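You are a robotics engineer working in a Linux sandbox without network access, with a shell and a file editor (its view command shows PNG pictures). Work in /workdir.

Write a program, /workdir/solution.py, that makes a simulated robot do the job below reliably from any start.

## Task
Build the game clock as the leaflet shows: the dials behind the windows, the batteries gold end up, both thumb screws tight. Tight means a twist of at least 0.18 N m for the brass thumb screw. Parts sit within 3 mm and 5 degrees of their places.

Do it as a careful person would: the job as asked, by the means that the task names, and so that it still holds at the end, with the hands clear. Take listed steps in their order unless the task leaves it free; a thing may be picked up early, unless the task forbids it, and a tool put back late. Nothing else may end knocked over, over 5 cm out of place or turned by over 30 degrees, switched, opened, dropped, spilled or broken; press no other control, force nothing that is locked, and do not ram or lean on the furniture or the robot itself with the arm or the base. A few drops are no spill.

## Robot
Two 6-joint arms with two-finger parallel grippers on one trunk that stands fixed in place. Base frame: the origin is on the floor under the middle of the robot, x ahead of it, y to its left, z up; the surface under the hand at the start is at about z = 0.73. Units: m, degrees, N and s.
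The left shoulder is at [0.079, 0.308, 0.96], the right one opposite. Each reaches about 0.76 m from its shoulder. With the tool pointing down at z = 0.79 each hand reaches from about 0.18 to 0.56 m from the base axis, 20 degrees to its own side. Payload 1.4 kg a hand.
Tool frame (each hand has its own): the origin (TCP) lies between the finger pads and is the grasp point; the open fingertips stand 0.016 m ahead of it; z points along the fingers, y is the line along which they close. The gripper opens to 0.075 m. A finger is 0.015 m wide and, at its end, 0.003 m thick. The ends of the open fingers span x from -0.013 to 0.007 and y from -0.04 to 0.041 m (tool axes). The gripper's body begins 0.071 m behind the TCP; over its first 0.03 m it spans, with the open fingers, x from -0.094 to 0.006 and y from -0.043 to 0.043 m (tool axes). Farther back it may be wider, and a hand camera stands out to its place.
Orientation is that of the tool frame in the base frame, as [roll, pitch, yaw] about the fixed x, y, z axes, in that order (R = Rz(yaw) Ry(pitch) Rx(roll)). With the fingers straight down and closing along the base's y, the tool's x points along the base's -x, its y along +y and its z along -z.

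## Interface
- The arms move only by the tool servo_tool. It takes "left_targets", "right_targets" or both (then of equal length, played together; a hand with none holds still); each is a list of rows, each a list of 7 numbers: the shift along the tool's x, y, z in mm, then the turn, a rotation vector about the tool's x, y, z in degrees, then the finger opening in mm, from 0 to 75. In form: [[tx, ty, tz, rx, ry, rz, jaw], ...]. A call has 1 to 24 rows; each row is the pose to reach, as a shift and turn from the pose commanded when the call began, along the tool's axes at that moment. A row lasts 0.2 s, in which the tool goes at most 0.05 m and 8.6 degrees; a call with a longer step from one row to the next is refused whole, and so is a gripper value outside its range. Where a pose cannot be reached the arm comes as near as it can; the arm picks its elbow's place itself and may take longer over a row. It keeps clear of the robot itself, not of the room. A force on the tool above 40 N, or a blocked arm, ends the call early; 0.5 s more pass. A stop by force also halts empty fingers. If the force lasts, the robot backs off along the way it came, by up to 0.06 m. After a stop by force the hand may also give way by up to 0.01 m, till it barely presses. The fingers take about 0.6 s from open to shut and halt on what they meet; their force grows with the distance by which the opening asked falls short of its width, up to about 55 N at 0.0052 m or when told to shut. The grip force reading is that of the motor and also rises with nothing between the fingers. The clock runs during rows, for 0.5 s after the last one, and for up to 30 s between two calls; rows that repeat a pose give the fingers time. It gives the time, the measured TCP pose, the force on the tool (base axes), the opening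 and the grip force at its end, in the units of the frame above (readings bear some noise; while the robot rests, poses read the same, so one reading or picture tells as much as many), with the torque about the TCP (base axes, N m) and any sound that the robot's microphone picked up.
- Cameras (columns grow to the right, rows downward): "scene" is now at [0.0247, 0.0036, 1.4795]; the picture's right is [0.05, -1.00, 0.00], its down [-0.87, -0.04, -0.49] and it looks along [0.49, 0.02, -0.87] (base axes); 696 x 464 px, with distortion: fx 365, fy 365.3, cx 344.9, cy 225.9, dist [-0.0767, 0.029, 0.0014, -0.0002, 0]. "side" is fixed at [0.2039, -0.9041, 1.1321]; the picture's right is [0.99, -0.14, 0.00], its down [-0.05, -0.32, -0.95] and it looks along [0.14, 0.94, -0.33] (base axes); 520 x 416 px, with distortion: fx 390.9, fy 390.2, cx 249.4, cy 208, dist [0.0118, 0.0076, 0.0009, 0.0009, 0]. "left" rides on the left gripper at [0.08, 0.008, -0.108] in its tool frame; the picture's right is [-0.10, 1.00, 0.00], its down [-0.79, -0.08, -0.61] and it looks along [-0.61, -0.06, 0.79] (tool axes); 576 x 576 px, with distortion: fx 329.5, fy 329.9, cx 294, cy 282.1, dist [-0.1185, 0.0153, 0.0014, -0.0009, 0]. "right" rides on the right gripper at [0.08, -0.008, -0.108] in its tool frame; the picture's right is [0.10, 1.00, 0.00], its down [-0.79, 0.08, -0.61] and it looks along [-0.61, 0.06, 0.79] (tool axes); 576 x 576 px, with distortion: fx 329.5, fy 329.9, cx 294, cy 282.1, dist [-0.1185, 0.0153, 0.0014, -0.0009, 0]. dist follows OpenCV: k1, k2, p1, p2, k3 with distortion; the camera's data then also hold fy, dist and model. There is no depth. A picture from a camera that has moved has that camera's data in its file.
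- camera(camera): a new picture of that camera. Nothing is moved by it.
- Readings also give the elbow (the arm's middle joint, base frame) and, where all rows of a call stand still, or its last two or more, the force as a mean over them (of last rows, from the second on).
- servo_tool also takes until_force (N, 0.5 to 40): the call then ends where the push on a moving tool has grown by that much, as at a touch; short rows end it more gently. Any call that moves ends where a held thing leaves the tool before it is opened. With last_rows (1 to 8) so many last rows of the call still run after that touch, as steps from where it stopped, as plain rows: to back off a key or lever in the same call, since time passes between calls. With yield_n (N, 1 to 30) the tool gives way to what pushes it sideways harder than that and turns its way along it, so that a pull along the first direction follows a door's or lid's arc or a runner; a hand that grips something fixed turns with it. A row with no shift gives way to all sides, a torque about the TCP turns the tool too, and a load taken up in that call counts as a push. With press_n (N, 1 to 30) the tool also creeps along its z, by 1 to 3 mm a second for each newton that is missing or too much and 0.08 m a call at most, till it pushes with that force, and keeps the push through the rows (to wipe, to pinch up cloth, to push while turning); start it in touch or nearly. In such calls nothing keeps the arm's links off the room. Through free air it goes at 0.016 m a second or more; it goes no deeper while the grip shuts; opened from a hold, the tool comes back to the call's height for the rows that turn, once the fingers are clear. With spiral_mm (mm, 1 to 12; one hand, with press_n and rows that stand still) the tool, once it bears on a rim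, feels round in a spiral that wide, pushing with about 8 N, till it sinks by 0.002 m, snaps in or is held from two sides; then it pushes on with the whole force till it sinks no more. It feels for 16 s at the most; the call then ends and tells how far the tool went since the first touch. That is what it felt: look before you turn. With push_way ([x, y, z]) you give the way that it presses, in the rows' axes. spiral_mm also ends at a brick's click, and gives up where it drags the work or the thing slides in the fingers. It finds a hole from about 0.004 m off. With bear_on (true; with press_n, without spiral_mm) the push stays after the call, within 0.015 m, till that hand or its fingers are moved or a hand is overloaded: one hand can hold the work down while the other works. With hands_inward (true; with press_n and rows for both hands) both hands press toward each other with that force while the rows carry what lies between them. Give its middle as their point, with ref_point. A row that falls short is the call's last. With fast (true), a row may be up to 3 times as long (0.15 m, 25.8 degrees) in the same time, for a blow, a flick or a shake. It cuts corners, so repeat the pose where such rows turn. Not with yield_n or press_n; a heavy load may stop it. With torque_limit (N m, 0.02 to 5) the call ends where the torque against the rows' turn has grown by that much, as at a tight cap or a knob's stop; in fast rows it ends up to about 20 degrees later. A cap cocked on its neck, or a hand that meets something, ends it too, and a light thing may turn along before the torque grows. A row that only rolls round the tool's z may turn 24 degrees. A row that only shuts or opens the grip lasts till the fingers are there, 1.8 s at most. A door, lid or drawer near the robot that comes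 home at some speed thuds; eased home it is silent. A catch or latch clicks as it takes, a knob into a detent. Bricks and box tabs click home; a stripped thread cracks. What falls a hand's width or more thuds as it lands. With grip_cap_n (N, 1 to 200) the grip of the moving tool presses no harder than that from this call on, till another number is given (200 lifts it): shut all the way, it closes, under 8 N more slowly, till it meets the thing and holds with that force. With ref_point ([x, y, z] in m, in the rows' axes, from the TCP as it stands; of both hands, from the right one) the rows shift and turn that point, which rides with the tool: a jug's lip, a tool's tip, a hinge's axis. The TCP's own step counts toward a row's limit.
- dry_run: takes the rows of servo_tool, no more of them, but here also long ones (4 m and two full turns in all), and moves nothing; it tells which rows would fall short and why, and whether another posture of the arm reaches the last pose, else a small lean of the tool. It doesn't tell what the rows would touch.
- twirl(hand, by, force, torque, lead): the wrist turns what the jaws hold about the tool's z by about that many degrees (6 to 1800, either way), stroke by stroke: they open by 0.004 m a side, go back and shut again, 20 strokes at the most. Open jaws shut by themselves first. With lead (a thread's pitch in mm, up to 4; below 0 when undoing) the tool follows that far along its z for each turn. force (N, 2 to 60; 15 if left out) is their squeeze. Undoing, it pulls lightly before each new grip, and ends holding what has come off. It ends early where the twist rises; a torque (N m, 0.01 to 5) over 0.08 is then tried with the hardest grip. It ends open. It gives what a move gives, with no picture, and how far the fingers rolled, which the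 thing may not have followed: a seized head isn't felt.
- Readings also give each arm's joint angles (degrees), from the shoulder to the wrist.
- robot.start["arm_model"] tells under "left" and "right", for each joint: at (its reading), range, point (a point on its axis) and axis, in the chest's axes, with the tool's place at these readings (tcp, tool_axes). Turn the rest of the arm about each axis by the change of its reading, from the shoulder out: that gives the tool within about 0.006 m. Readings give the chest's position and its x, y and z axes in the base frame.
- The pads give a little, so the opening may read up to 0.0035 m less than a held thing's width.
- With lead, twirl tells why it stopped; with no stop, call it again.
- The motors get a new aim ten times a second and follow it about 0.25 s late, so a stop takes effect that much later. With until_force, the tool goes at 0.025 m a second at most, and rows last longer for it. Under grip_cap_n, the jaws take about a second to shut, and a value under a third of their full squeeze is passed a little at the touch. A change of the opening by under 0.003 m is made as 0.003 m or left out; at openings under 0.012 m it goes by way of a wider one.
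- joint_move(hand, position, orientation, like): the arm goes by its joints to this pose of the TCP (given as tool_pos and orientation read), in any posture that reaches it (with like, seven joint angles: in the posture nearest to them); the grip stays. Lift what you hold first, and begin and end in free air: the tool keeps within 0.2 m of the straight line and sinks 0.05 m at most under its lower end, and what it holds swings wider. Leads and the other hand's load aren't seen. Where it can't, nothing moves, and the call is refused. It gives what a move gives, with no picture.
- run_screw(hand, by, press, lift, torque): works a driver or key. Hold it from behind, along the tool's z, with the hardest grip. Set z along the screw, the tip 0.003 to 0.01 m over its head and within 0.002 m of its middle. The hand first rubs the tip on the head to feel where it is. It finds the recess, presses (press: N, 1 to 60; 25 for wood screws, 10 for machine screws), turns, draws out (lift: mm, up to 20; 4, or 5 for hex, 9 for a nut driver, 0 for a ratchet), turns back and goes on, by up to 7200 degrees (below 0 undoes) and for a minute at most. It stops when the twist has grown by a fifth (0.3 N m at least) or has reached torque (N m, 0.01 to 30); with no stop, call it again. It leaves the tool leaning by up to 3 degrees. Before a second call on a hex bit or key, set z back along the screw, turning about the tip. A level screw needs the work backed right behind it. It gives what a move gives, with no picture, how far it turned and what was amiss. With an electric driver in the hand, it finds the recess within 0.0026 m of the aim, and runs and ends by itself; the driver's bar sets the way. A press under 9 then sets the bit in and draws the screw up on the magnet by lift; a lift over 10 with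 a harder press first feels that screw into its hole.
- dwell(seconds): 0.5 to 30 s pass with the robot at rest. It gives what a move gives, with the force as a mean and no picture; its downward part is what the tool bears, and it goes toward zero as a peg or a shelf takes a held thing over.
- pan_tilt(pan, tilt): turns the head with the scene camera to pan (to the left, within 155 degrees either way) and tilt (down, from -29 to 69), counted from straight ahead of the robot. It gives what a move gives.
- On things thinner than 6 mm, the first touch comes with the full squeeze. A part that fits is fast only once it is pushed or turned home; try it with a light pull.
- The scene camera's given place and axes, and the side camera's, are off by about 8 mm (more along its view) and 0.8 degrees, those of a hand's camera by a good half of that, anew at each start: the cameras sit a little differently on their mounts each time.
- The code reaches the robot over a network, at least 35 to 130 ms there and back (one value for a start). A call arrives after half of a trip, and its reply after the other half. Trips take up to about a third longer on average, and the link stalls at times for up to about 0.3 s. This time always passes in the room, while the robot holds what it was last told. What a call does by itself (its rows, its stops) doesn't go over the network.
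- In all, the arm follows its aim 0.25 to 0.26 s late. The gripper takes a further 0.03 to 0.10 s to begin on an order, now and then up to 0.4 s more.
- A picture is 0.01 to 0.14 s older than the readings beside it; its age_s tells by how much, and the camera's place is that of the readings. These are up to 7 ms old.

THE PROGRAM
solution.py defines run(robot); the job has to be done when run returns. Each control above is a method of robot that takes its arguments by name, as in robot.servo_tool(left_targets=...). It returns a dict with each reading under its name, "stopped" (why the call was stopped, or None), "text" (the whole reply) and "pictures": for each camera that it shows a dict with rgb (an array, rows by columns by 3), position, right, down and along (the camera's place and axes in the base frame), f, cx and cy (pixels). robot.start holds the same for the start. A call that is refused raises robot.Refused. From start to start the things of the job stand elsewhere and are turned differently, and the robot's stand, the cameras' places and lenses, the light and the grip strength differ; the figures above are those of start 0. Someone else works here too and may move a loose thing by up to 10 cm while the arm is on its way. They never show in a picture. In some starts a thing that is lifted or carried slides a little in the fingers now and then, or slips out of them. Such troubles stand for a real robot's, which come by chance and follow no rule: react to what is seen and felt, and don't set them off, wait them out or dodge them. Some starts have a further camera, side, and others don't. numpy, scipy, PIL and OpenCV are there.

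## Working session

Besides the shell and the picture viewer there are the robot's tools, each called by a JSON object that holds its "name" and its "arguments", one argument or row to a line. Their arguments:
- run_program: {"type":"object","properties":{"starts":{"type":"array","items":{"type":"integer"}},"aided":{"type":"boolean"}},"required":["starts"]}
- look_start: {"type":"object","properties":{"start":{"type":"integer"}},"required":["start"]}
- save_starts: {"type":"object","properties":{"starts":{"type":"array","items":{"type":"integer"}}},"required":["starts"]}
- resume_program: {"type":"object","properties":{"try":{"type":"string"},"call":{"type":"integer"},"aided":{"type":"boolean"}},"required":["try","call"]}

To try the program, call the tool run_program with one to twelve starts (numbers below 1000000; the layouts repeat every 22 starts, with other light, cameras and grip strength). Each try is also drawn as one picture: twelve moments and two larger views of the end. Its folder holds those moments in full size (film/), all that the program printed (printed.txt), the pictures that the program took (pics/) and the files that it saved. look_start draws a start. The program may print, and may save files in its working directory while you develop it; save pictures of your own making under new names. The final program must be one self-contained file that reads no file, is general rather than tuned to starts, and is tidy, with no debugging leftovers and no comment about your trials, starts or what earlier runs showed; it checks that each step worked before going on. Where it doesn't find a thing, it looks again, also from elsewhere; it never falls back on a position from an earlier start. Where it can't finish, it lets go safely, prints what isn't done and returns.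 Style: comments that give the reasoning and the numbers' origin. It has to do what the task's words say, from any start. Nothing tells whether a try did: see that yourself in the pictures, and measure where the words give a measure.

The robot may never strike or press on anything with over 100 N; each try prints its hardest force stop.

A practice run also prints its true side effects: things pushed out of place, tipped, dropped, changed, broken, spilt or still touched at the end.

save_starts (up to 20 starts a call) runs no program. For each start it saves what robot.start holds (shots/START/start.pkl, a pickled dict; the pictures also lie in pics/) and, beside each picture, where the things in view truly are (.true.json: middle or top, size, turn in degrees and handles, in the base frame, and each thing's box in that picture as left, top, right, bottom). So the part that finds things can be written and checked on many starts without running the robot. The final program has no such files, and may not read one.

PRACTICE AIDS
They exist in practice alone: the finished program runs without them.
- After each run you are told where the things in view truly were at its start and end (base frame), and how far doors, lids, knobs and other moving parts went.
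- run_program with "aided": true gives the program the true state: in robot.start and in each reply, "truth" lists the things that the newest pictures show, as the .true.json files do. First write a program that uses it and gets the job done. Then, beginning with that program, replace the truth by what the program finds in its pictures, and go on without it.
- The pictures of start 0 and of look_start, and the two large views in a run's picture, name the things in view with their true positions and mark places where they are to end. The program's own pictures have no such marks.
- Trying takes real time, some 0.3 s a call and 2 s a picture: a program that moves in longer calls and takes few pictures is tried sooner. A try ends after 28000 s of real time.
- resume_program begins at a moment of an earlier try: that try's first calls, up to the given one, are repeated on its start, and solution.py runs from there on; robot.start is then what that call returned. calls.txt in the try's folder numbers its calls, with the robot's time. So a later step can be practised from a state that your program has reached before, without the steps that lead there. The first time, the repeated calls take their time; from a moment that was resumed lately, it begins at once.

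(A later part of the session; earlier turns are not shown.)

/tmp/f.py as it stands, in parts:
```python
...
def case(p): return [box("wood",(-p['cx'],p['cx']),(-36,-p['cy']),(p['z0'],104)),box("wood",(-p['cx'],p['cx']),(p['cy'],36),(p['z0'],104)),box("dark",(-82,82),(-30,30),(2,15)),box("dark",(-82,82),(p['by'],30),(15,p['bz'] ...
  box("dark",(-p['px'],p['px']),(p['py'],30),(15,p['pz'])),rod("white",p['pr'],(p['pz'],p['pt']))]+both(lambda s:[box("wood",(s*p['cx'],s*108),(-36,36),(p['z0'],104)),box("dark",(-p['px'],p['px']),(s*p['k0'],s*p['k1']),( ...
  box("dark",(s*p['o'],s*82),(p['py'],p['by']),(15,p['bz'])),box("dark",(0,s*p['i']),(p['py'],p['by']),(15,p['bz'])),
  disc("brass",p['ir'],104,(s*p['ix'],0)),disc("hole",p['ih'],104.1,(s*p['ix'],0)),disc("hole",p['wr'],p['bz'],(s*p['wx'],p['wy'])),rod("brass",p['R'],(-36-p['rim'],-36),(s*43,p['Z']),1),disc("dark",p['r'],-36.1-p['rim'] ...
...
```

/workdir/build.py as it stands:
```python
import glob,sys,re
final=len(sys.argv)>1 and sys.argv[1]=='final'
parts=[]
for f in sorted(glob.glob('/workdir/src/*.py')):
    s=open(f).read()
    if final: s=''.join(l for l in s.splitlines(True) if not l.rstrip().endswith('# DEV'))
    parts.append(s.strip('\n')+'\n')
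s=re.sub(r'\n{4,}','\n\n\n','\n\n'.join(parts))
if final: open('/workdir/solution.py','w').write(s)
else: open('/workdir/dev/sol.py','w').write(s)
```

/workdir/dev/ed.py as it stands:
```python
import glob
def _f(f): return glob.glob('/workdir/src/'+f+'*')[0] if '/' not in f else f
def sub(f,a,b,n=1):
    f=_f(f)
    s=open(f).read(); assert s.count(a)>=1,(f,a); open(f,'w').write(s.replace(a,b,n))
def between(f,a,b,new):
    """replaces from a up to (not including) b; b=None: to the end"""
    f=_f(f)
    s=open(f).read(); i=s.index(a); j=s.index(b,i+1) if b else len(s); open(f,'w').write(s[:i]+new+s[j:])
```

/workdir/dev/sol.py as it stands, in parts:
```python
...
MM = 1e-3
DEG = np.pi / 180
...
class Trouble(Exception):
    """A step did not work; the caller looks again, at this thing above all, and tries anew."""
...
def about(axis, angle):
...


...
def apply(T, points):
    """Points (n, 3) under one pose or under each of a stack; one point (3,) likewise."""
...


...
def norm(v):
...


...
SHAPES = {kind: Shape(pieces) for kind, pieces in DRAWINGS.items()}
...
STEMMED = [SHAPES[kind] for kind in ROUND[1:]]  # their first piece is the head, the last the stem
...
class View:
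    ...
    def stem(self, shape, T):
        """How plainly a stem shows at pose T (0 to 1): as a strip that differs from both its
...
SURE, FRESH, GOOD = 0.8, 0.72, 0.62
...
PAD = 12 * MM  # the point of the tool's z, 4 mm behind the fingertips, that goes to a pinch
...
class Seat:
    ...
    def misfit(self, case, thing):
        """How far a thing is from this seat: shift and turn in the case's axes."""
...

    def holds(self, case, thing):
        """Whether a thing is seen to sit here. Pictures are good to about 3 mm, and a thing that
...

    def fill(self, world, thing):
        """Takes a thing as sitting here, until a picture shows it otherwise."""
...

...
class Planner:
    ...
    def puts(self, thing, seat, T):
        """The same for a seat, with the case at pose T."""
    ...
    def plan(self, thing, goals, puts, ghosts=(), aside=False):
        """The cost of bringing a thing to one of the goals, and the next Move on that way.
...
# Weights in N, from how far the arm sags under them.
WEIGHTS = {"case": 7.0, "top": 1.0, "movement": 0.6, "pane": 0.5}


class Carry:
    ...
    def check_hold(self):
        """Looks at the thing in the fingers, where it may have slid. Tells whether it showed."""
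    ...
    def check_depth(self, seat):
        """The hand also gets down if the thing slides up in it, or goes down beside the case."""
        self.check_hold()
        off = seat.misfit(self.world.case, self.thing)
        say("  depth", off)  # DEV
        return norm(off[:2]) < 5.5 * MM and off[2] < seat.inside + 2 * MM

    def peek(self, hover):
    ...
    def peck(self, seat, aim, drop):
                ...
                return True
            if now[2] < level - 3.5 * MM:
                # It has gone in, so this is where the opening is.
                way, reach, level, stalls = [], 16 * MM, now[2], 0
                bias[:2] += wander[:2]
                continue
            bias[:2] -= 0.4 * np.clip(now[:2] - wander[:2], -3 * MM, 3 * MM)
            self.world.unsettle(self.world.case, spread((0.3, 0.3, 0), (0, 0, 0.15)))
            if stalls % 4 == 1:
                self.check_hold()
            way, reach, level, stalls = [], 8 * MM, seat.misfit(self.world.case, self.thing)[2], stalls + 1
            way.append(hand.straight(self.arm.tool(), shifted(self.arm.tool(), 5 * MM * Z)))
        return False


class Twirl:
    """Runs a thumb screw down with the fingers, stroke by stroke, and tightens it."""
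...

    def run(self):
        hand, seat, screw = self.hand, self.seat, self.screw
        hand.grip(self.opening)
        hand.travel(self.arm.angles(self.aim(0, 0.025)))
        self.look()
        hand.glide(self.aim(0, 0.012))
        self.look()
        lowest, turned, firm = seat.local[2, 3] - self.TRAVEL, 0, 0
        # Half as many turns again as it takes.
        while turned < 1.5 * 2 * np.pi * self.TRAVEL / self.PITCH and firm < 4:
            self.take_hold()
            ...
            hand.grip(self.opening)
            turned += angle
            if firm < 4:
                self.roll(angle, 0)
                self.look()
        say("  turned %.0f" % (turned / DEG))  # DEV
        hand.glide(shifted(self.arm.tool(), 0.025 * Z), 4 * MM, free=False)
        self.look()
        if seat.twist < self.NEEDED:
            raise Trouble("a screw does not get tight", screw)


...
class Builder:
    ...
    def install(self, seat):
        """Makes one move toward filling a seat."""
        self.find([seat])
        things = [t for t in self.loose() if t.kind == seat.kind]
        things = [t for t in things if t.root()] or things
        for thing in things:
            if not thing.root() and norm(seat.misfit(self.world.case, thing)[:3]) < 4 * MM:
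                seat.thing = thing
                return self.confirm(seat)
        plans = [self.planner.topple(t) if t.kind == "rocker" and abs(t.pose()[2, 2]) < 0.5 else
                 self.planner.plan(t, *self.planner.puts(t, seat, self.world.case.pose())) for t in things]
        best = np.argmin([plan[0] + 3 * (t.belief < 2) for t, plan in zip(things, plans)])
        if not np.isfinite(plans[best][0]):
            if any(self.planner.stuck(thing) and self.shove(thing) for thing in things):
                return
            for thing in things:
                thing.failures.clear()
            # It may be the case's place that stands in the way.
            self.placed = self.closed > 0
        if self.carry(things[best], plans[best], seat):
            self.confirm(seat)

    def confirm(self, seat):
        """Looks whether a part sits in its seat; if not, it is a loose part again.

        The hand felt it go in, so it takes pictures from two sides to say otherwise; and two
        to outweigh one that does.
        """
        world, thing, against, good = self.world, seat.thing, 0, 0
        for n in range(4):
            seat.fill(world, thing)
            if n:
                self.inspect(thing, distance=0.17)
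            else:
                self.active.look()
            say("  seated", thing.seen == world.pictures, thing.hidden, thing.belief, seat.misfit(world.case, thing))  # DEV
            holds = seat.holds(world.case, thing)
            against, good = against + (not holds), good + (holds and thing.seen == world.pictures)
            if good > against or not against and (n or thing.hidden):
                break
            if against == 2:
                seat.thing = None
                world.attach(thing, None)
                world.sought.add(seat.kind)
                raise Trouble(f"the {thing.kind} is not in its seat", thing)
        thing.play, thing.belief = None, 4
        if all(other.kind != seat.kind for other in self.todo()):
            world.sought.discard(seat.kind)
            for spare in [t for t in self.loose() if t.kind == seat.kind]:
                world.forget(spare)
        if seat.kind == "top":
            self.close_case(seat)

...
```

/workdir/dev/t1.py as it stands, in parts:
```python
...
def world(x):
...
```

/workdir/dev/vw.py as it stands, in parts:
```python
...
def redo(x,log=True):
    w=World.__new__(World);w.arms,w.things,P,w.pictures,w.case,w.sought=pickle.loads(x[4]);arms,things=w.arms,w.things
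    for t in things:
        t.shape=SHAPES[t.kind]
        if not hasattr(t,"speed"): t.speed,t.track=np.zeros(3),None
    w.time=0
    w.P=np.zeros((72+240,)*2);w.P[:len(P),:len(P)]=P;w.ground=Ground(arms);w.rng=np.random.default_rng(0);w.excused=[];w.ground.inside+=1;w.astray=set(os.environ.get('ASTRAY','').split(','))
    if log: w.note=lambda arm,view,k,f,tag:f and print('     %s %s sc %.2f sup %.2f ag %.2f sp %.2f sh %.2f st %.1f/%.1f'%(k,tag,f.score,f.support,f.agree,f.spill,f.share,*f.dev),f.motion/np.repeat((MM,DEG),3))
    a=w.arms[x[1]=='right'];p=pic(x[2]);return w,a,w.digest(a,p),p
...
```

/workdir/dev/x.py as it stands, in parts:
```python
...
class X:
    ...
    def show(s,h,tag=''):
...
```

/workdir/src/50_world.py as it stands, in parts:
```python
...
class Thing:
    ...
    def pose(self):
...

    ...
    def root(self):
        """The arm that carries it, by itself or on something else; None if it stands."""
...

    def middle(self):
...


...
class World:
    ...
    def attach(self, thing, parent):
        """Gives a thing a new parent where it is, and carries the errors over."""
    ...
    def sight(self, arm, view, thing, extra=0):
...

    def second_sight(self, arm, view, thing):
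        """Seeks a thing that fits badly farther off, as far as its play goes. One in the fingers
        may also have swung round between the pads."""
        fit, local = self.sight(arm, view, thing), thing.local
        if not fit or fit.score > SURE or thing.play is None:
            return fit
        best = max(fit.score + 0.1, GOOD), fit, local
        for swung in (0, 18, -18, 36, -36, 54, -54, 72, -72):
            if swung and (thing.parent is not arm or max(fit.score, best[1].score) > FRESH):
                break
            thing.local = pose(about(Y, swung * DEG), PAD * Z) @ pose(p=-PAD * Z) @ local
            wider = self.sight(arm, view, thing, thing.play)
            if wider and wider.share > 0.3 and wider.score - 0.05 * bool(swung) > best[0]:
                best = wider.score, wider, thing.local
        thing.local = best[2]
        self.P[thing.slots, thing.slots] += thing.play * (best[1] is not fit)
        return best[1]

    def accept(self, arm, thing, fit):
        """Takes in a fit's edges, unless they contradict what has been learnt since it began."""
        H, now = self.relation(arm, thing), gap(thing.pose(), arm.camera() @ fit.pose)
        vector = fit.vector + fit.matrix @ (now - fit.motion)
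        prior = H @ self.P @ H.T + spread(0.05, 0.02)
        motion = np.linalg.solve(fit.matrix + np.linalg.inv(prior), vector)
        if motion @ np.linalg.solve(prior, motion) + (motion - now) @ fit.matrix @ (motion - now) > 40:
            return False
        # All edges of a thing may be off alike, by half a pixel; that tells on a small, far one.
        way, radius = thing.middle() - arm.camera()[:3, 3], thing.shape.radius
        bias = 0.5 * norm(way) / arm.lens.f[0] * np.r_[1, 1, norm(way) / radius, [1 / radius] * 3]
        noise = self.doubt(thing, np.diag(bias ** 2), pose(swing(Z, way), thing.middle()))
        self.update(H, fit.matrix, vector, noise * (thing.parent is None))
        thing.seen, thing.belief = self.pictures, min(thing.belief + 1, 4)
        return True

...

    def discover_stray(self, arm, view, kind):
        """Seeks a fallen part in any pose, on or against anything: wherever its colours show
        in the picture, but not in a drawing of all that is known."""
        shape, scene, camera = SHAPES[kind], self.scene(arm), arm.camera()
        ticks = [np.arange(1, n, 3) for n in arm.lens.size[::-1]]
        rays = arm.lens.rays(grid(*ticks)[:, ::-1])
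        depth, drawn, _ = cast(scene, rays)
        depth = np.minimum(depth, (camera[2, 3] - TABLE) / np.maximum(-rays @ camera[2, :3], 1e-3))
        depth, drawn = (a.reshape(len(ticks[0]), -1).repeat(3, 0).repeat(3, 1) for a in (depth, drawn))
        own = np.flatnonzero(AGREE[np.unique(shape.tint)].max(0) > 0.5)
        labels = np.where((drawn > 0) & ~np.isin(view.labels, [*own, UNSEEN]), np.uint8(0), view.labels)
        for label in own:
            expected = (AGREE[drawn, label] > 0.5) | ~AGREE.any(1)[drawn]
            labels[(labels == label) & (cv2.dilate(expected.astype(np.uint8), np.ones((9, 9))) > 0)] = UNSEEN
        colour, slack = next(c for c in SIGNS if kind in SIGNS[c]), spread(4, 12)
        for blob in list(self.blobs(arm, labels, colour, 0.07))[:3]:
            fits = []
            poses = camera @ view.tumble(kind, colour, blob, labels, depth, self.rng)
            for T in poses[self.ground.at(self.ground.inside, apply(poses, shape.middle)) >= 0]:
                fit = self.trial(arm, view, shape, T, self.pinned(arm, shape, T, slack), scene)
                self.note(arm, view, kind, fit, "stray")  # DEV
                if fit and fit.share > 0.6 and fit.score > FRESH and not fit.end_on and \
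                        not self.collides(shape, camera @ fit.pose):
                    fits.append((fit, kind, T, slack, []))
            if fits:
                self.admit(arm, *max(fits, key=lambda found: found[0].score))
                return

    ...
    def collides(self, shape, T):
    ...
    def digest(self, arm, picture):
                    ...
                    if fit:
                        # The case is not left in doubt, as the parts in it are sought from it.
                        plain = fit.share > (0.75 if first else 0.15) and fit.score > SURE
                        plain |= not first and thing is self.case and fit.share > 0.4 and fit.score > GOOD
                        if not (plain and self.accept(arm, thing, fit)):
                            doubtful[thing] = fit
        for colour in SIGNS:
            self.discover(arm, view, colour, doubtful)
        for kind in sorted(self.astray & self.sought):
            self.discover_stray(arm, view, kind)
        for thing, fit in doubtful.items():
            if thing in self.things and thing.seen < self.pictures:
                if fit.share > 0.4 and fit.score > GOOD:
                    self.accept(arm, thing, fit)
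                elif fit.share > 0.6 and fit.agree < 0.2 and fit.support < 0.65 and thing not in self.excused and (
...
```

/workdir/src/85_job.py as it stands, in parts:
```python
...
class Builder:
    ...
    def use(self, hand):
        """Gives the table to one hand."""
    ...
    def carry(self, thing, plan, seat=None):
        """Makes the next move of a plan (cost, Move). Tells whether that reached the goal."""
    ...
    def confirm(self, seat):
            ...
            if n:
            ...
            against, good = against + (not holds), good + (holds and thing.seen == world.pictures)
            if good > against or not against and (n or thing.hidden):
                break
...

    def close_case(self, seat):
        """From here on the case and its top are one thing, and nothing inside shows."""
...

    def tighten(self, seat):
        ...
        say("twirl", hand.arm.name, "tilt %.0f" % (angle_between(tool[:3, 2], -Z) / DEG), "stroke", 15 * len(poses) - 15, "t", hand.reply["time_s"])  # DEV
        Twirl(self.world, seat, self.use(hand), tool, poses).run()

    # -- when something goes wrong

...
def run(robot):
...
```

View /workdir/v/a.png

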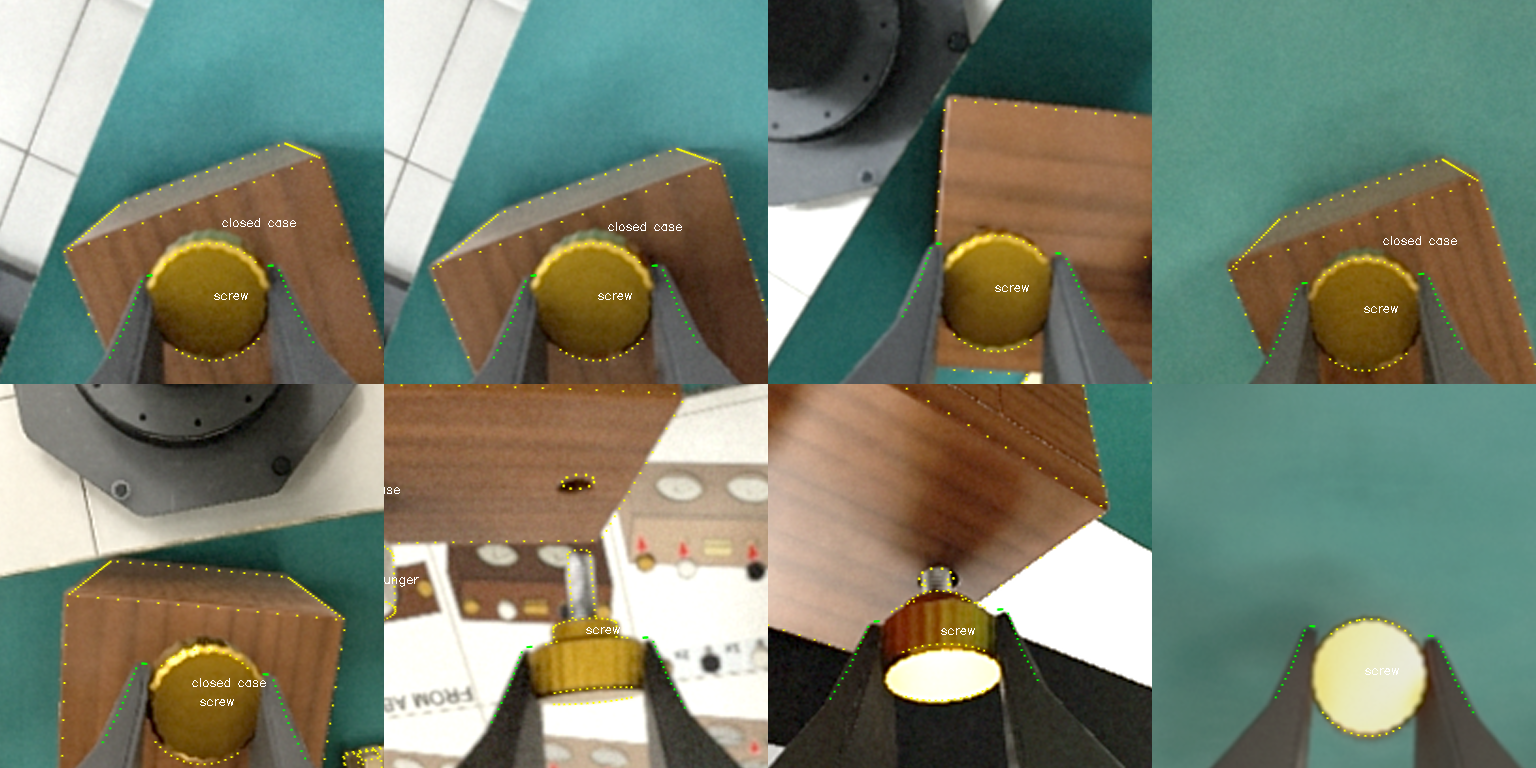

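```bash
cd /workdir/dev && python - <<'E'
from ed import *
between('50','    def second_sight(self','    def accept(self','''    def second_sight(self, arm, view, thing):
        """Seeks a thing that fits badly farther off, as far as its play goes."""
        fit = self.sight(arm, view, thing)
        if fit and fit.score <= SURE and thing.play is not None:
            wider = self.sight(arm, view, thing, thing.play)
            if not (wider and wider.share > 0.3 and wider.score > max(fit.score + 0.1, GOOD)):
                wider = thing.parent is arm and fit.score < GOOD and self.swung(arm, view, thing, fit.score + 0.2)
            if wider:
                self.P[thing.slots, thing.slots] += thing.play
                return wider
        return fit

    def swung(self, arm, view, thing, least):
        """Finds a thing that has swung round between the pads, if it fits at least so well.

        Brass mirrors the wood and never fits well there, so it is the stem that has to show.
        """
        local, stemmed = thing.local, thing.shape in STEMMED
        best = max(least, 0.5 if stemmed else FRESH), None, local
        for angle in np.array([18, -18, 36, -36, 54, -54, 72, -72]) * DEG:
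            thing.local = pose(about(Y, angle), PAD * Z) @ pose(p=-PAD * Z) @ local
            fit = self.sight(arm, view, thing, thing.play)
            if fit and fit.share > 0.5 and fit.score > best[0] and not fit.end_on and (
                    not stemmed or view.stem(thing.shape, fit.pose) > 0.3):
                best = fit.score, fit, thing.local
        thing.local = best[2]
        return best[1]

''')
sub('50','''    def discover_stray(self, arm, view, kind):
        """Seeks a fallen part in any pose, on or against anything: wherever its colours show
        in the picture, but not in a drawing of all that is known."""
        shape, scene, camera = SHAPES[kind], self.scene(arm), arm.camera()
''','''    def discover_stray(self, arm, view, kind, doubtful):
        """Seeks a fallen part in any pose, on or against anything: wherever its colours show
        in the picture, but not in a drawing of all that is known.

        A part that may not be in its seat is left out of the drawing; then the better fit wins.
        """
        shape, camera = SHAPES[kind], arm.camera()
        unsure = next((t for t in doubtful if t.kind == kind and t.parent is self.case and t.belief <= 2
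                       and t.seen < self.pictures and not t.hidden), None)
        scene = self.scene(arm, unsure)
''')
sub('50','''                if fit and fit.share > 0.6 and fit.score > FRESH and not fit.end_on and \\
                        not self.collides(shape, camera @ fit.pose):
                    fits.append((fit, kind, T, slack, []))
''','''                rivals = [unsure] if unsure and norm(unsure.middle() - apply(T, shape.middle)) < 0.03 else []
                if fit and fit.share > 0.6 and not fit.end_on and not self.collides(shape, camera @ fit.pose) and \\
                        fit.score > max([FRESH] + [doubtful[t].score + 0.1 for t in rivals]):
                    fits.append((fit, kind, T, slack, rivals))
''')
sub('50','''            self.discover_stray(arm, view, kind)''','''            self.discover_stray(arm, view, kind, doubtful)''')
sub('80','''        return norm(off[:2]) < 5.5 * MM and off[2] < seat.inside + 2 * MM
''','''        return norm(off[:2]) < 5.5 * MM and off[2] < seat.inside + 2 * MM and norm(off[3:]) < SWUNG
''')
sub('80','''        """The hand also gets down if the thing slides up in it, or goes down beside the case."""''','''        """The hand also gets down if the thing slides or swings in it, or goes down beside the case."""''')
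sub('80','''            if stalls % 4 == 1:
                self.check_hold()
            way, reach, level, stalls = [], 8 * MM, seat.misfit(self.world.case, self.thing)[2], stalls + 1
''','''            if stalls % 4 == 1 or stalls and now[2] < level - 1.5 * MM:
                self.check_hold()
                now = seat.misfit(self.world.case, self.thing)
                if norm(now[3:]) > SWUNG:
                    break
            way, reach, level, stalls = [], 8 * MM, now[2], stalls + 1
''')
sub('80','''"pane": 0.5}
''','''"pane": 0.5}
SWUNG = 12 * DEG  # a part that leans so much over its seat has swung round in the fingers
''')
sub('85','''        world, thing, against, good = self.world, seat.thing, 0, 0
        for n in range(4):
''','''        world, thing, against, good = self.world, seat.thing, 0, 0
        world.astray = {thing.kind} if thing.shape in STEMMED else set()
        for n in range(4):
''')
sub('85','''        thing.play, thing.belief = None, 4
''','''        if thing.parent is None:
            seat.fill(world, thing)
        thing.play, thing.belief, world.astray = None, 4, set()
''')
sub('85','''            if not thing.root() and norm(seat.misfit(self.world.case, thing)[:3]) < 4 * MM:''','''            if not thing.root() and seat.holds(self.world.case, thing):''')
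sub('50','''        for kind in sorted(self.astray & self.sought):''','''        for kind in sorted(self.astray):''')
E
grep -n "astray" ../src/*.py; cd .. && python build.py && cd dev &&  python vw.py 039_start139 155 156 | grep -E "look|screw" | tail -3;  ASTRAY=screw python vw.py 039_start139 157:200,120,180 158:0,0,200 232:300,130,180 | grep -E "look|screw"
```

```text
../src/50_world.py:73:        self.astray = set()  # the kinds that are missed, and may have fallen anywhere
../src/50_world.py:485:        for kind in sorted(self.astray):
../src/85_job.py:68:            world.astray = missing - {"case", "pane"}
../src/85_job.py:80:        world.astray = set()
../src/85_job.py:210:        world.astray = {thing.kind} if thing.shape in STEMMED else set()
../src/85_job.py:229:        thing.play, thing.belief, world.astray = None, 4, set()
../src/85_job.py:256:        world.excused, world.astray = [], set()
     screw old sc 0.39 sup 0.39 ag 0.55 sp 0.00 sh 0.81 st 0.0/0.0 [ 3.14  0.01  4.45 -0.02 -1.87 -0.  ]
     screw old sc 0.42 sup 0.42 ag 0.88 sp 0.00 sh 0.87 st 0.0/0.0 [ 11.37  -0.47   7.15  -0.55 -11.22   0.01]
     screw old sc 0.56 sup 0.70 ag 0.55 sp 0.00 sh 0.85 st 0.0/0.3 [ 5.21  0.01 -1.89 -0.   -5.57 -0.  ]
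451 looks
look 157
     screw old sc 0.70 sup 0.70 ag 0.77 sp 0.00 sh 0.68 st 0.0/0.0 [-0.11  0.42 -0.05  0.03  0.08 -0.11]
     screw old sc 0.52 sup 0.52 ag 0.62 sp 0.00 sh 0.93 st 0.0/0.0 [ 0.05  0.3  -1.9   0.09 -0.18  0.03]
     screw old sc 0.65 sup 0.65 ag 0.77 sp 0.00 sh 0.68 st 0.0/0.0 [-0.11  0.21 -0.08 -0.    0.1  -0.05]
     screw old sc 0.55 sup 0.55 ag 0.62 sp 0.00 sh 0.93 st 0.0/0.0 [ 0.04  0.32 -1.98  0.07 -0.19  0.02]
     screw old sc 0.56 sup 0.56 ag 0.67 sp 0.00 sh 0.92 st 0.0/0.0 [ 0.3  -0.16 -2.95  4.65 -1.59 -0.68]
     screw stray sc 0.69 sup 0.57 ag 0.93 sp 0.00 sh 1.00 st 0.8/0.0 [-2.26 -1.64  0.55  3.78 -8.39 -6.36]
     screw stray sc 0.51 sup 0.51 ag 0.99 sp 0.00 sh 1.00 st 0.0/0.0 [ 1.42  2.19  1.32  6.42 -7.41 14.47]
     screw stray sc 0.66 sup 0.66 ag 0.96 sp 0.00 sh 0.99 st 0.0/0.0 [ 5.12 -0.35  1.3   1.82  3.08  7.85]
     screw stray sc 0.57 sup 0.57 ag 0.96 sp 0.00 sh 1.00 st 0.0/0.0 [-3.44 -2.55  0.83  4.04 -5.71 -2.13]
     screw stray sc 0.51 sup 0.46 ag 0.52 sp 0.00 sh 1.00 st 0.5/0.5 [ 1.79 -1.03 -0.16 -1.15 -2.44  1.03]
     screw stray sc 0.38 sup 0.37 ag 0.48 sp 0.00 sh 1.00 st 0.5/0.5 [ 0.6  -3.6   2.49 -7.69  3.32  0.23]
look 158
     screw old sc 0.32 sup 0.32 ag 0.66 sp 0.00 sh 1.00 st 0.0/0.0 [ 0.59 -1.25 -0.26  0.44  0.09 -0.12]
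     screw old sc 0.34 sup 0.34 ag 0.67 sp 0.00 sh 1.00 st 0.0/0.0 [ 0.51 -1.19 -0.21  0.52  0.15 -0.07]
     screw old sc 0.40 sup 0.40 ag 0.67 sp 0.00 sh 1.00 st 0.0/0.0 [ 1.39 -1.49 -2.98  0.82 -2.33  0.05]
     screw stray sc 0.68 sup 0.56 ag 0.94 sp 0.00 sh 1.00 st 0.8/0.0 [-2.92 -1.5   0.74 -0.68  0.24  0.23]
     screw stray sc 0.91 sup 0.78 ag 0.89 sp 0.00 sh 1.00 st 0.8/0.0 [ 0.59 -1.54  1.78  2.14  0.51 10.51]
     screw stray sc 0.68 sup 0.55 ag 0.93 sp 0.00 sh 1.00 st 0.8/0.0 [ 2.92  4.75  1.04  6.77 -4.14 -1.8 ]
look 232
     screw old sc 0.73 sup 0.73 ag 0.68 sp 0.00 sh 0.90 st 0.0/0.0 [-0.04 -0.01 -0.01 -0.03  0.06 -0.  ]
     screw old sc 0.48 sup 0.48 ag 0.99 sp 0.00 sh 1.00 st 0.0/0.0 [-0.59  0.87 -0.56 -0.43 -0.12  0.02]
     screw old sc 0.73 sup 0.73 ag 0.68 sp 0.00 sh 0.90 st 0.0/0.0 [-0.04 -0.01 -0.02 -0.03  0.06  0.  ]
     screw old sc 0.50 sup 0.50 ag 0.99 sp 0.00 sh 1.00 st 0.0/0.0 [-0.59  0.88 -0.56 -0.44 -0.12  0.03]
     screw old sc 0.65 sup 0.65 ag 0.99 sp 0.00 sh 1.00 st 0.0/0.0 [-1.7   0.58 -0.48 -1.14  2.85  0.02]
     screw stray sc 0.56 sup 0.56 ag 0.98 sp 0.00 sh 0.96 st 0.0/0.0 [  0.69  -1.92  -9.23  -1.72   9.78 -11.54]
     screw stray sc 0.12 sup 0.12 ag 0.81 sp 0.00 sh 0.97 st 0.0/0.0 [  2.6    2.78  -6.38   4.08 -15.58 -14.18]
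     screw stray sc 0.57 sup 0.57 ag 0.98 sp 0.00 sh 1.00 st 0.0/0.0 [-2.73 -0.34 -4.6   1.42  4.82  1.68]Traceback (most recent call last):
  File "/workdir/dev/vw.py", line 20, in <module>
    i,*c=s.split(':');print('look',i);w,a,v,p=redo(L[int(i)],not quiet)
                                              ~~~~^^^^^^^^^^^^^^^^^^^^^
  File "/workdir/dev/vw.py", line 12, in redo
    a=w.arms[x[1]=='right'];p=pic(x[2]);return w,a,w.digest(a,p),p
                                                   ~~~~~~~~^^^^^
  File "/workdir/dev/sol.py", line 1395, in digest
    self.discover_stray(arm, view, kind, doubtful)
    ~~~~~~~~~~~~~~~~~~~^^^^^^^^^^^^^^^^^^^^^^^^^^^
  File "/workdir/dev/sol.py", line 1298, in discover_stray
    shape, camera = SHAPES[kind], arm.camera()
                    ~~~~~~^^^^^^
KeyError: ''
```

View /workdir/v/a.png

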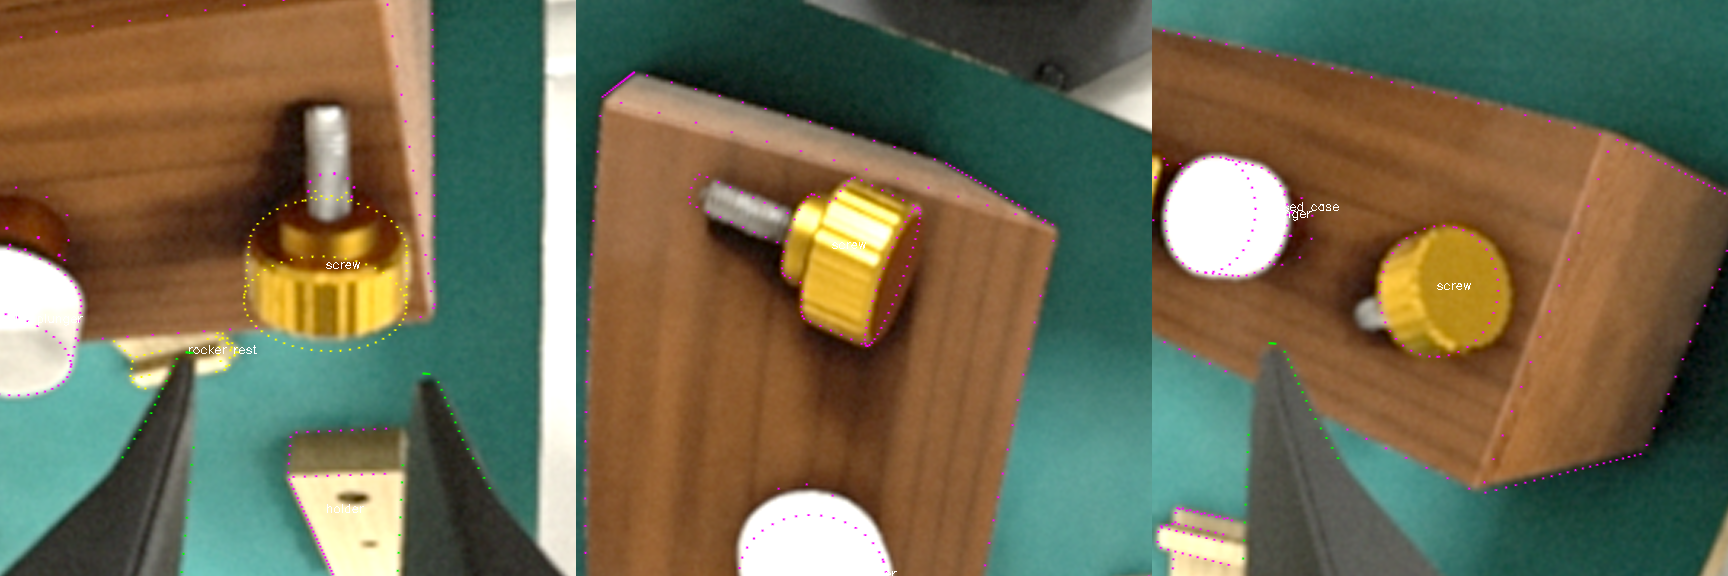

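```bash
cd /workdir/dev && python - <<'E'
from ed import *
sub('./vw.py',"w.astray=set(os.environ.get('ASTRAY','').split(','))","w.astray=set(os.environ.get('ASTRAY','').split(','))-{''}")
between('85','''            if good > against or not against and (n or thing.hidden):''','''        if thing.parent is None:''','''            if good > against or against == 2 or not against and (n > (thing.shape in STEMMED) or thing.hidden):
                break
        if against > good:
            self.unseat(seat)
            raise Trouble(f"the {thing.kind} is not in its seat", thing)
''')
sub('85','''    def close_case(self, seat):''','''    def unseat(self, seat):
        self.world.attach(seat.thing, None)
        self.world.sought.add(seat.kind)
        seat.thing = None

    def close_case(self, seat):''')
between('85','''        Twirl(self.world, seat, self.use(hand), tool, poses).run()''','''    # -- when something goes wrong''','''        screw = seat.thing
        if not Twirl(self.world, seat, self.use(hand), tool, poses).run():
            # It has not caught its thread, so it is taken out and set in again.
            seat.fill(self.world, screw)
            self.unseat(seat)
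            self.carry(screw, self.planner.plan(screw, *self.planner.puts(screw, seat, self.world.case.pose())), seat)

''')
sub('80','''    def run(self):
        hand, seat, screw''','''    def run(self):
        """Tells whether the screw met any resistance."""
        hand, seat, screw''')
sub('80','''        if seat.twist < self.NEEDED:
            raise Trouble("a screw does not get tight", screw)''','''        if 0.1 < seat.twist < self.NEEDED:
            raise Trouble("a screw does not get tight", screw)
        return seat.twist > 0.1''')
E
cd ..; sed -n '/def confirm/,/def unseat/p' src/85_job.py; grep -n "" runs/039_start140/log.txt | sed -n '/tightening screw 1/,$p' | cut -c1-150 | head -60
```

```text
    def confirm(self, seat):
        """Looks whether a part sits in its seat; if not, it is a loose part again.

        The hand felt it go in, so it takes pictures from two sides to say otherwise; and two
        to outweigh one that does.
        """
        world, thing, against, good = self.world, seat.thing, 0, 0
        world.astray = {thing.kind} if thing.shape in STEMMED else set()
        for n in range(4):
            seat.fill(world, thing)
            if n:
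                self.inspect(thing, distance=0.17)
            else:
                self.active.look()
            say("  seated", thing.seen == world.pictures, thing.hidden, thing.belief, seat.misfit(world.case, thing))  # DEV
            holds = seat.holds(world.case, thing)
            against, good = against + (not holds), good + (holds and thing.seen == world.pictures)
            if good > against or against == 2 or not against and (n > (thing.shape in STEMMED) or thing.hidden):
                break
        if against > good:
            self.unseat(seat)
            raise Trouble(f"the {thing.kind} is not in its seat", thing)
        if thing.parent is None:
            seat.fill(world, thing)
        thing.play, thing.belief, world.astray = None, 4, set()
        if all(other.kind != seat.kind for other in self.todo()):
            world.sought.discard(seat.kind)
            for spare in [t for t in self.loose() if t.kind == seat.kind]:
                world.forget(spare)
        if seat.kind == "top":
            self.close_case(seat)

    def unseat(self, seat):
252:== tightening screw 1 | call 707 look 188 t 1237 cpu 146
253:twirl left tilt 0 stroke 150 t 1189.1
254:  screw True False [0.0, -0.2, -0.1, 0.8, 0.5, 0.0] [-1.6  0.5  1.9] [0.7, 0.4, -26.3, -0.2, 0.6, 0.0]
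255:  screw True False [0.2, -0.3, 0.1, 0.7, 0.3, 0.0] [-0.   0.2  1.5] [-0.4, -0.6, -11.5, -0.4, 0.0, 0.1]
256:  screw True False [0.2, -0.3, -0.3, 0.6, 0.1, 0.0] [ 0.3  0.2 -1.3] [0.4, -0.7, -0.6, 0.1, 0.0, -0.1]
257:  screw True False [0.3, -0.4, -0.9, 0.5, -0.1, 0.0] [-0.1 -0.1  0.6] [0.6, -0.4, -0.9, 0.2, -0.0, -0.0]
258:  screw True False [0.4, -0.4, -1.4, 0.4, -0.2, 0.0] [ 0.1  0.  -0.1] [0.4, 0.8, 0.1, -0.2, -0.1, 0.2]
259:  screw True False [0.5, -0.5, -2.0, 0.3, -0.4, 0.0] [ 0.   0.2 -1.8] [0.8, 0.5, 0.3, -0.1, -0.0, 0.1]
260:  screw True False [0.6, -0.5, -2.6, 0.2, -0.6, 0.0] [-0.   0.  -0.5] [-0.1, -0.1, -0.7, 0.1, -0.1, -0.1]
261:  screw True False [0.6, -0.6, -3.1, 0.1, -0.7, 0.0] [ 0.2 -0.1  0.3] [0.8, 0.9, 1.2, -0.2, 0.1, 0.3]
262:  screw True False [0.7, -0.6, -3.6, -0.0, -0.9, 0.0] [-0.1  0.1 -1.3] [1.2, -0.5, 1.0, -0.1, 0.1, 0.1]
263:  screw True False [0.8, -0.7, -4.1, -0.1, -1.0, 0.0] [ 0.   0.1 -1.8] [0.8, 1.1, 0.8, -0.0, 0.1, 0.0]
264:  screw True False [0.8, -0.7, -4.5, -0.2, -1.1, 0.0] [ 0.1  0.  -0.8] [1.0, 1.0, 0.8, 0.0, 0.1, -0.0]
265:  screw True False [0.9, -0.7, -4.8, -0.2, -1.2, 0.0] [-0.2  0.2 -2.4] [0.7, 0.7, 1.0, -0.1, 0.2, 0.0]
266:  screw True False [0.9, -0.8, -5.3, -0.3, -1.3, 0.0] [ 0.1 -0.2  0.2] [2.2, 1.2, 0.5, -0.2, 0.0, 0.5]
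267:  screw True False [1.0, -0.8, -5.7, -0.4, -1.4, 0.0] [-0.2  0.4 -3.8] [-0.4, 1.1, 2.0, -0.1, 0.1, -0.2]
268:  screw True False [1.0, -0.8, -5.8, -0.4, -1.5, 0.0] [-0.1  0.3 -2.6] [0.8, 0.8, 1.4, -0.2, 0.1, 0.0]
269:  screw True False [1.0, -0.8, -6.4, -0.5, -1.5, 0.0] [-0.   0.  -1.8] [1.5, 0.1, 0.3, 0.1, 0.2, -0.0]
270:  screw True False [1.1, -0.9, -6.4, -0.5, -1.6, 0.0] [ 0.1  0.  -0.7] [0.5, 0.5, 0.3, -0.1, 0.1, 0.2]
271:  twists [0.   0.   0.18 0.24 0.25 0.21 0.22 0.19 0.19 0.11 0.26 0.2  0.34 0.43] 0.07
272:  turned 2223
273:  screw False False [1.1, -0.9, -6.3, -0.5, -1.6, 0.0] [-0.   0.  -0.1] [0.8, 4.5, -20.9, -1.1, 0.2, 35.9]
274:Trouble: the case is not where it was.
275:== finding the case | call 817 look 208 t 1497 cpu 152
276:  anchor [-0.9, -3.3, 1.9, 0.0, -0.1, 0.1]
277:Trouble: not found: case.
278:== finding the case | call 885 look 226 t 1622 cpu 162
279:Trouble: not found: case.
280:== finding the case | call 958 look 244 t 1757 cpu 170
281:Trouble: not found: case.
282:== finding the case | call 1032 look 262 t 1901 cpu 179
283:Trouble: not found: case.
284:== finding the case | call 1104 look 280 t 2033 cpu 187
285:Trouble: not found: case.
286:== finding the case | call 1179 look 298 t 2174 cpu 195
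287:Trouble: not found: case.
288:== finding the case | call 1251 look 316 t 2308 cpu 203
289:Trouble: not found: case.
290:== finding the case | call 1322 look 334 t 2440 cpu 211
291:Trouble: not found: case.
292:== finding the case | call 1394 look 352 t 2569 cpu 219
293:Trouble: not found: case.
294:== finding the case | call 1468 look 370 t 2698 cpu 226
295:  anchor [-2.2, 0.3, -0.1, -0.1, -0.2, 0.0]
296:Trouble: not found: case.
297:== finding the case | call 1540 look 388 t 2830 cpu 234
298:Trouble: not found: case.
299:Giving up on finding the case.
300:Not done: a screw is not tight
301:== end | call 1614 look 406 t 2942 cpu 242
```

```bash
cd /workdir && grep -E "^site|^==|Trouble" runs/039_start140/log.txt | head -40 | cut -c1-150; python build.py; cd dev; python vw.py 039_start140 204 205 206 207 208 209 | grep -E "look|case"
```

```text
== finding the case | call 158 look 42 t 296 cpu 45
== choosing its place | call 158 look 42 t 296 cpu 45
site (array([0.22, 0.16]), 90, []) [ 8.4  8.3 28.3]
== moving the case | call 230 look 60 t 435 cpu 71
== the pane (part 1) | call 254 look 66 t 482 cpu 74
== the movement (part 2) | call 316 look 82 t 597 cpu 85
== the movement (part 3) | call 347 look 91 t 649 cpu 90
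== the rocker (part 4) | call 393 look 102 t 729 cpu 98
Trouble: the rocker lies otherwise than it seemed.
== the rocker (part 4) | call 398 look 103 t 738 cpu 100
Trouble: the rocker is not where it was.
== the rocker (part 4) | call 410 look 106 t 756 cpu 103
== the battery (part 5) | call 433 look 114 t 790 cpu 106
Trouble: the right arm was stopped: out of reach.
== the battery (part 5) | call 446 look 116 t 814 cpu 109
== the battery (part 6) | call 477 look 125 t 863 cpu 113
Trouble: the case is not where it was.
== the battery (part 6) | call 510 look 134 t 919 cpu 119
== the top (part 7) | call 528 look 139 t 948 cpu 122
== the black plunger (part 8) | call 565 look 150 t 1002 cpu 128
== the white plunger (part 9) | call 593 look 158 t 1044 cpu 131
== the screw (part 10) | call 623 look 166 t 1089 cpu 133
== the screw (part 11) | call 647 look 174 t 1121 cpu 137
== the screw (part 11) | call 659 look 176 t 1154 cpu 141
Trouble: a place is out of the left arm's reach.
== the screw (part 11) | call 673 look 179 t 1183 cpu 142
== tightening screw 1 | call 707 look 188 t 1237 cpu 146
Trouble: the case is not where it was.
== finding the case | call 817 look 208 t 1497 cpu 152
Trouble: not found: case.
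== finding the case | call 885 look 226 t 1622 cpu 162
Trouble: not found: case.
== finding the case | call 958 look 244 t 1757 cpu 170
Trouble: not found: case.
== finding the case | call 1032 look 262 t 1901 cpu 179
Trouble: not found: case.
== finding the case | call 1104 look 280 t 2033 cpu 187
Trouble: not found: case.
== finding the case | call 1179 look 298 t 2174 cpu 195
Trouble: not found: case.
406 looks
look 204
     closed case old sc 0.34 sup 0.34 ag 0.76 sp 0.01 sh 0.63 st 0.0/0.0 [ 0.12 -0.13  0.48 -0.13  0.12  0.83]
     closed case old sc 0.33 sup 0.33 ag 0.76 sp 0.01 sh 0.63 st 0.0/0.0 [ 0.12 -0.14  0.47 -0.13  0.12  0.84]
     closed case old sc 0.36 sup 0.36 ag 0.76 sp 0.01 sh 0.63 st 0.0/0.0 [ 0.09 -0.13  0.38 -0.1   0.16  0.85]
look 205
     closed case old sc -0.37 sup 0.03 ag 0.15 sp 0.08 sh 0.76 st 0.0/0.0 [ 0.07 -0.43  0.08 -0.03  0.    0.16]
     closed case old sc -0.37 sup 0.03 ag 0.14 sp 0.08 sh 0.76 st 0.0/0.0 [ 0.05 -0.38  0.08 -0.03  0.    0.19]
     closed case old sc -0.22 sup 0.05 ag 0.27 sp 0.08 sh 0.77 st 0.0/0.0 [ 3.2  -4.96 -0.08  0.02 -0.02 -2.92]
     closed case new0 0 sc 0.42 sup 0.42 ag 0.72 sp 0.00 sh 0.92 st 0.0/0.0 [-1.15 -0.96  0.89 -0.   -0.14  3.92]
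     closed case new0 0 sc 0.37 sup 0.37 ag 0.71 sp 0.00 sh 0.92 st 0.0/0.0 [-0.83  3.52  0.99  0.    0.07 11.79]
look 206
     closed case old sc -0.33 sup 0.07 ag 0.15 sp 0.12 sh 0.75 st 0.0/0.0 [-0.3   1.77  0.04  0.01  0.01  1.59]
     closed case old sc -0.32 sup 0.08 ag 0.15 sp 0.12 sh 0.75 st 0.0/0.0 [-0.31  1.81  0.04  0.01  0.01  1.61]
     closed case old sc -0.16 sup 0.14 ag 0.25 sp 0.08 sh 0.77 st 0.0/0.0 [ 2.31 -5.81 -0.12 -0.05 -0.04  1.  ]
     closed case new0 0 sc 0.50 sup 0.50 ag 0.79 sp 0.00 sh 0.91 st 0.0/0.0 [-1.59  2.42 -0.35 -0.76 -0.41 -0.27]
     closed case new0 0 sc 0.49 sup 0.49 ag 0.79 sp 0.00 sh 0.91 st 0.0/0.0 [-4.81  0.07 -0.51  0.83  0.47 -2.06]
look 207
     closed case old sc -0.29 sup 0.17 ag 0.09 sp 0.12 sh 0.88 st 0.0/0.0 [ 2.68 -0.15 -0.92 -0.11 -0.21  0.69]
     closed case old sc -0.29 sup 0.17 ag 0.09 sp 0.12 sh 0.88 st 0.0/0.0 [ 2.68 -0.14 -0.92 -0.11 -0.21  0.69]
     closed case old sc -0.30 sup 0.17 ag 0.08 sp 0.12 sh 0.88 st 0.0/0.0 [ 3.86 -0.1  -0.35 -0.01 -0.07  0.74]
     closed case new0 0 sc 0.51 sup 0.51 ag 0.79 sp 0.00 sh 1.00 st 0.0/0.0 [-3.24 -5.42  0.98 -0.04  0.13  2.03]
     closed case new0 0 sc 0.43 sup 0.43 ag 0.80 sp 0.00 sh 1.00 st 0.0/0.0 [ 2.82  3.07  0.97  0.04 -0.12 -0.36]
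look 208
     closed case old sc -0.24 sup 0.05 ag 0.26 sp 1.86 sh 0.20 st 0.0/0.0 [ 0.2  -0.97  0.02  0.01 -0.01 -0.65]
     closed case old sc -0.26 sup 0.05 ag 0.24 sp 1.86 sh 0.20 st 0.0/0.0 [-0.3  -0.78 -0.01 -0.    0.01 -0.47]
     closed case old sc -0.04 sup 0.07 ag 0.44 sp 1.37 sh 0.28 st 0.0/0.0 [-1.2  -7.34 -0.12 -0.03  0.01 -1.92]
     closed case new0 0 sc 0.12 sup 0.17 ag 0.50 sp 0.01 sh 0.53 st 0.0/0.0 [-7.24 -5.77  0.34  0.22 -0.08 -4.39]
     closed case new0 0 sc -0.06 sup 0.17 ag 0.70 sp 0.13 sh 0.25 st 0.0/0.0 [ 1.55 -4.37  0.09 -0.01 -0.05 -4.74]
look 209
     closed case old sc -0.11 sup 0.07 ag 0.37 sp 0.44 sh 0.33 st 0.0/0.0 [ 0.11  3.83 -0.02  0.01 -0.01  2.34]
     closed case old sc -0.14 sup 0.04 ag 0.38 sp 0.38 sh 0.40 st 0.0/0.0 [ 0.15  0.73  0.    0.01 -0.    0.33]
     closed case old sc -0.13 sup 0.08 ag 0.34 sp 0.37 sh 0.38 st 0.0/0.0 [ 6.94  2.38 -0.03  0.   -0.01  2.23]
     closed case new0 0 sc 0.47 sup 0.47 ag 0.76 sp 0.00 sh 0.69 st 0.0/0.0 [-3.2   4.02  0.43  0.04 -0.06  0.43]
     closed case new0 0 sc 0.44 sup 0.44 ag 0.77 sp 0.00 sh 0.69 st 0.0/0.0 [ 5.68 -0.96  0.35 -0.02  0.06  0.24]
```

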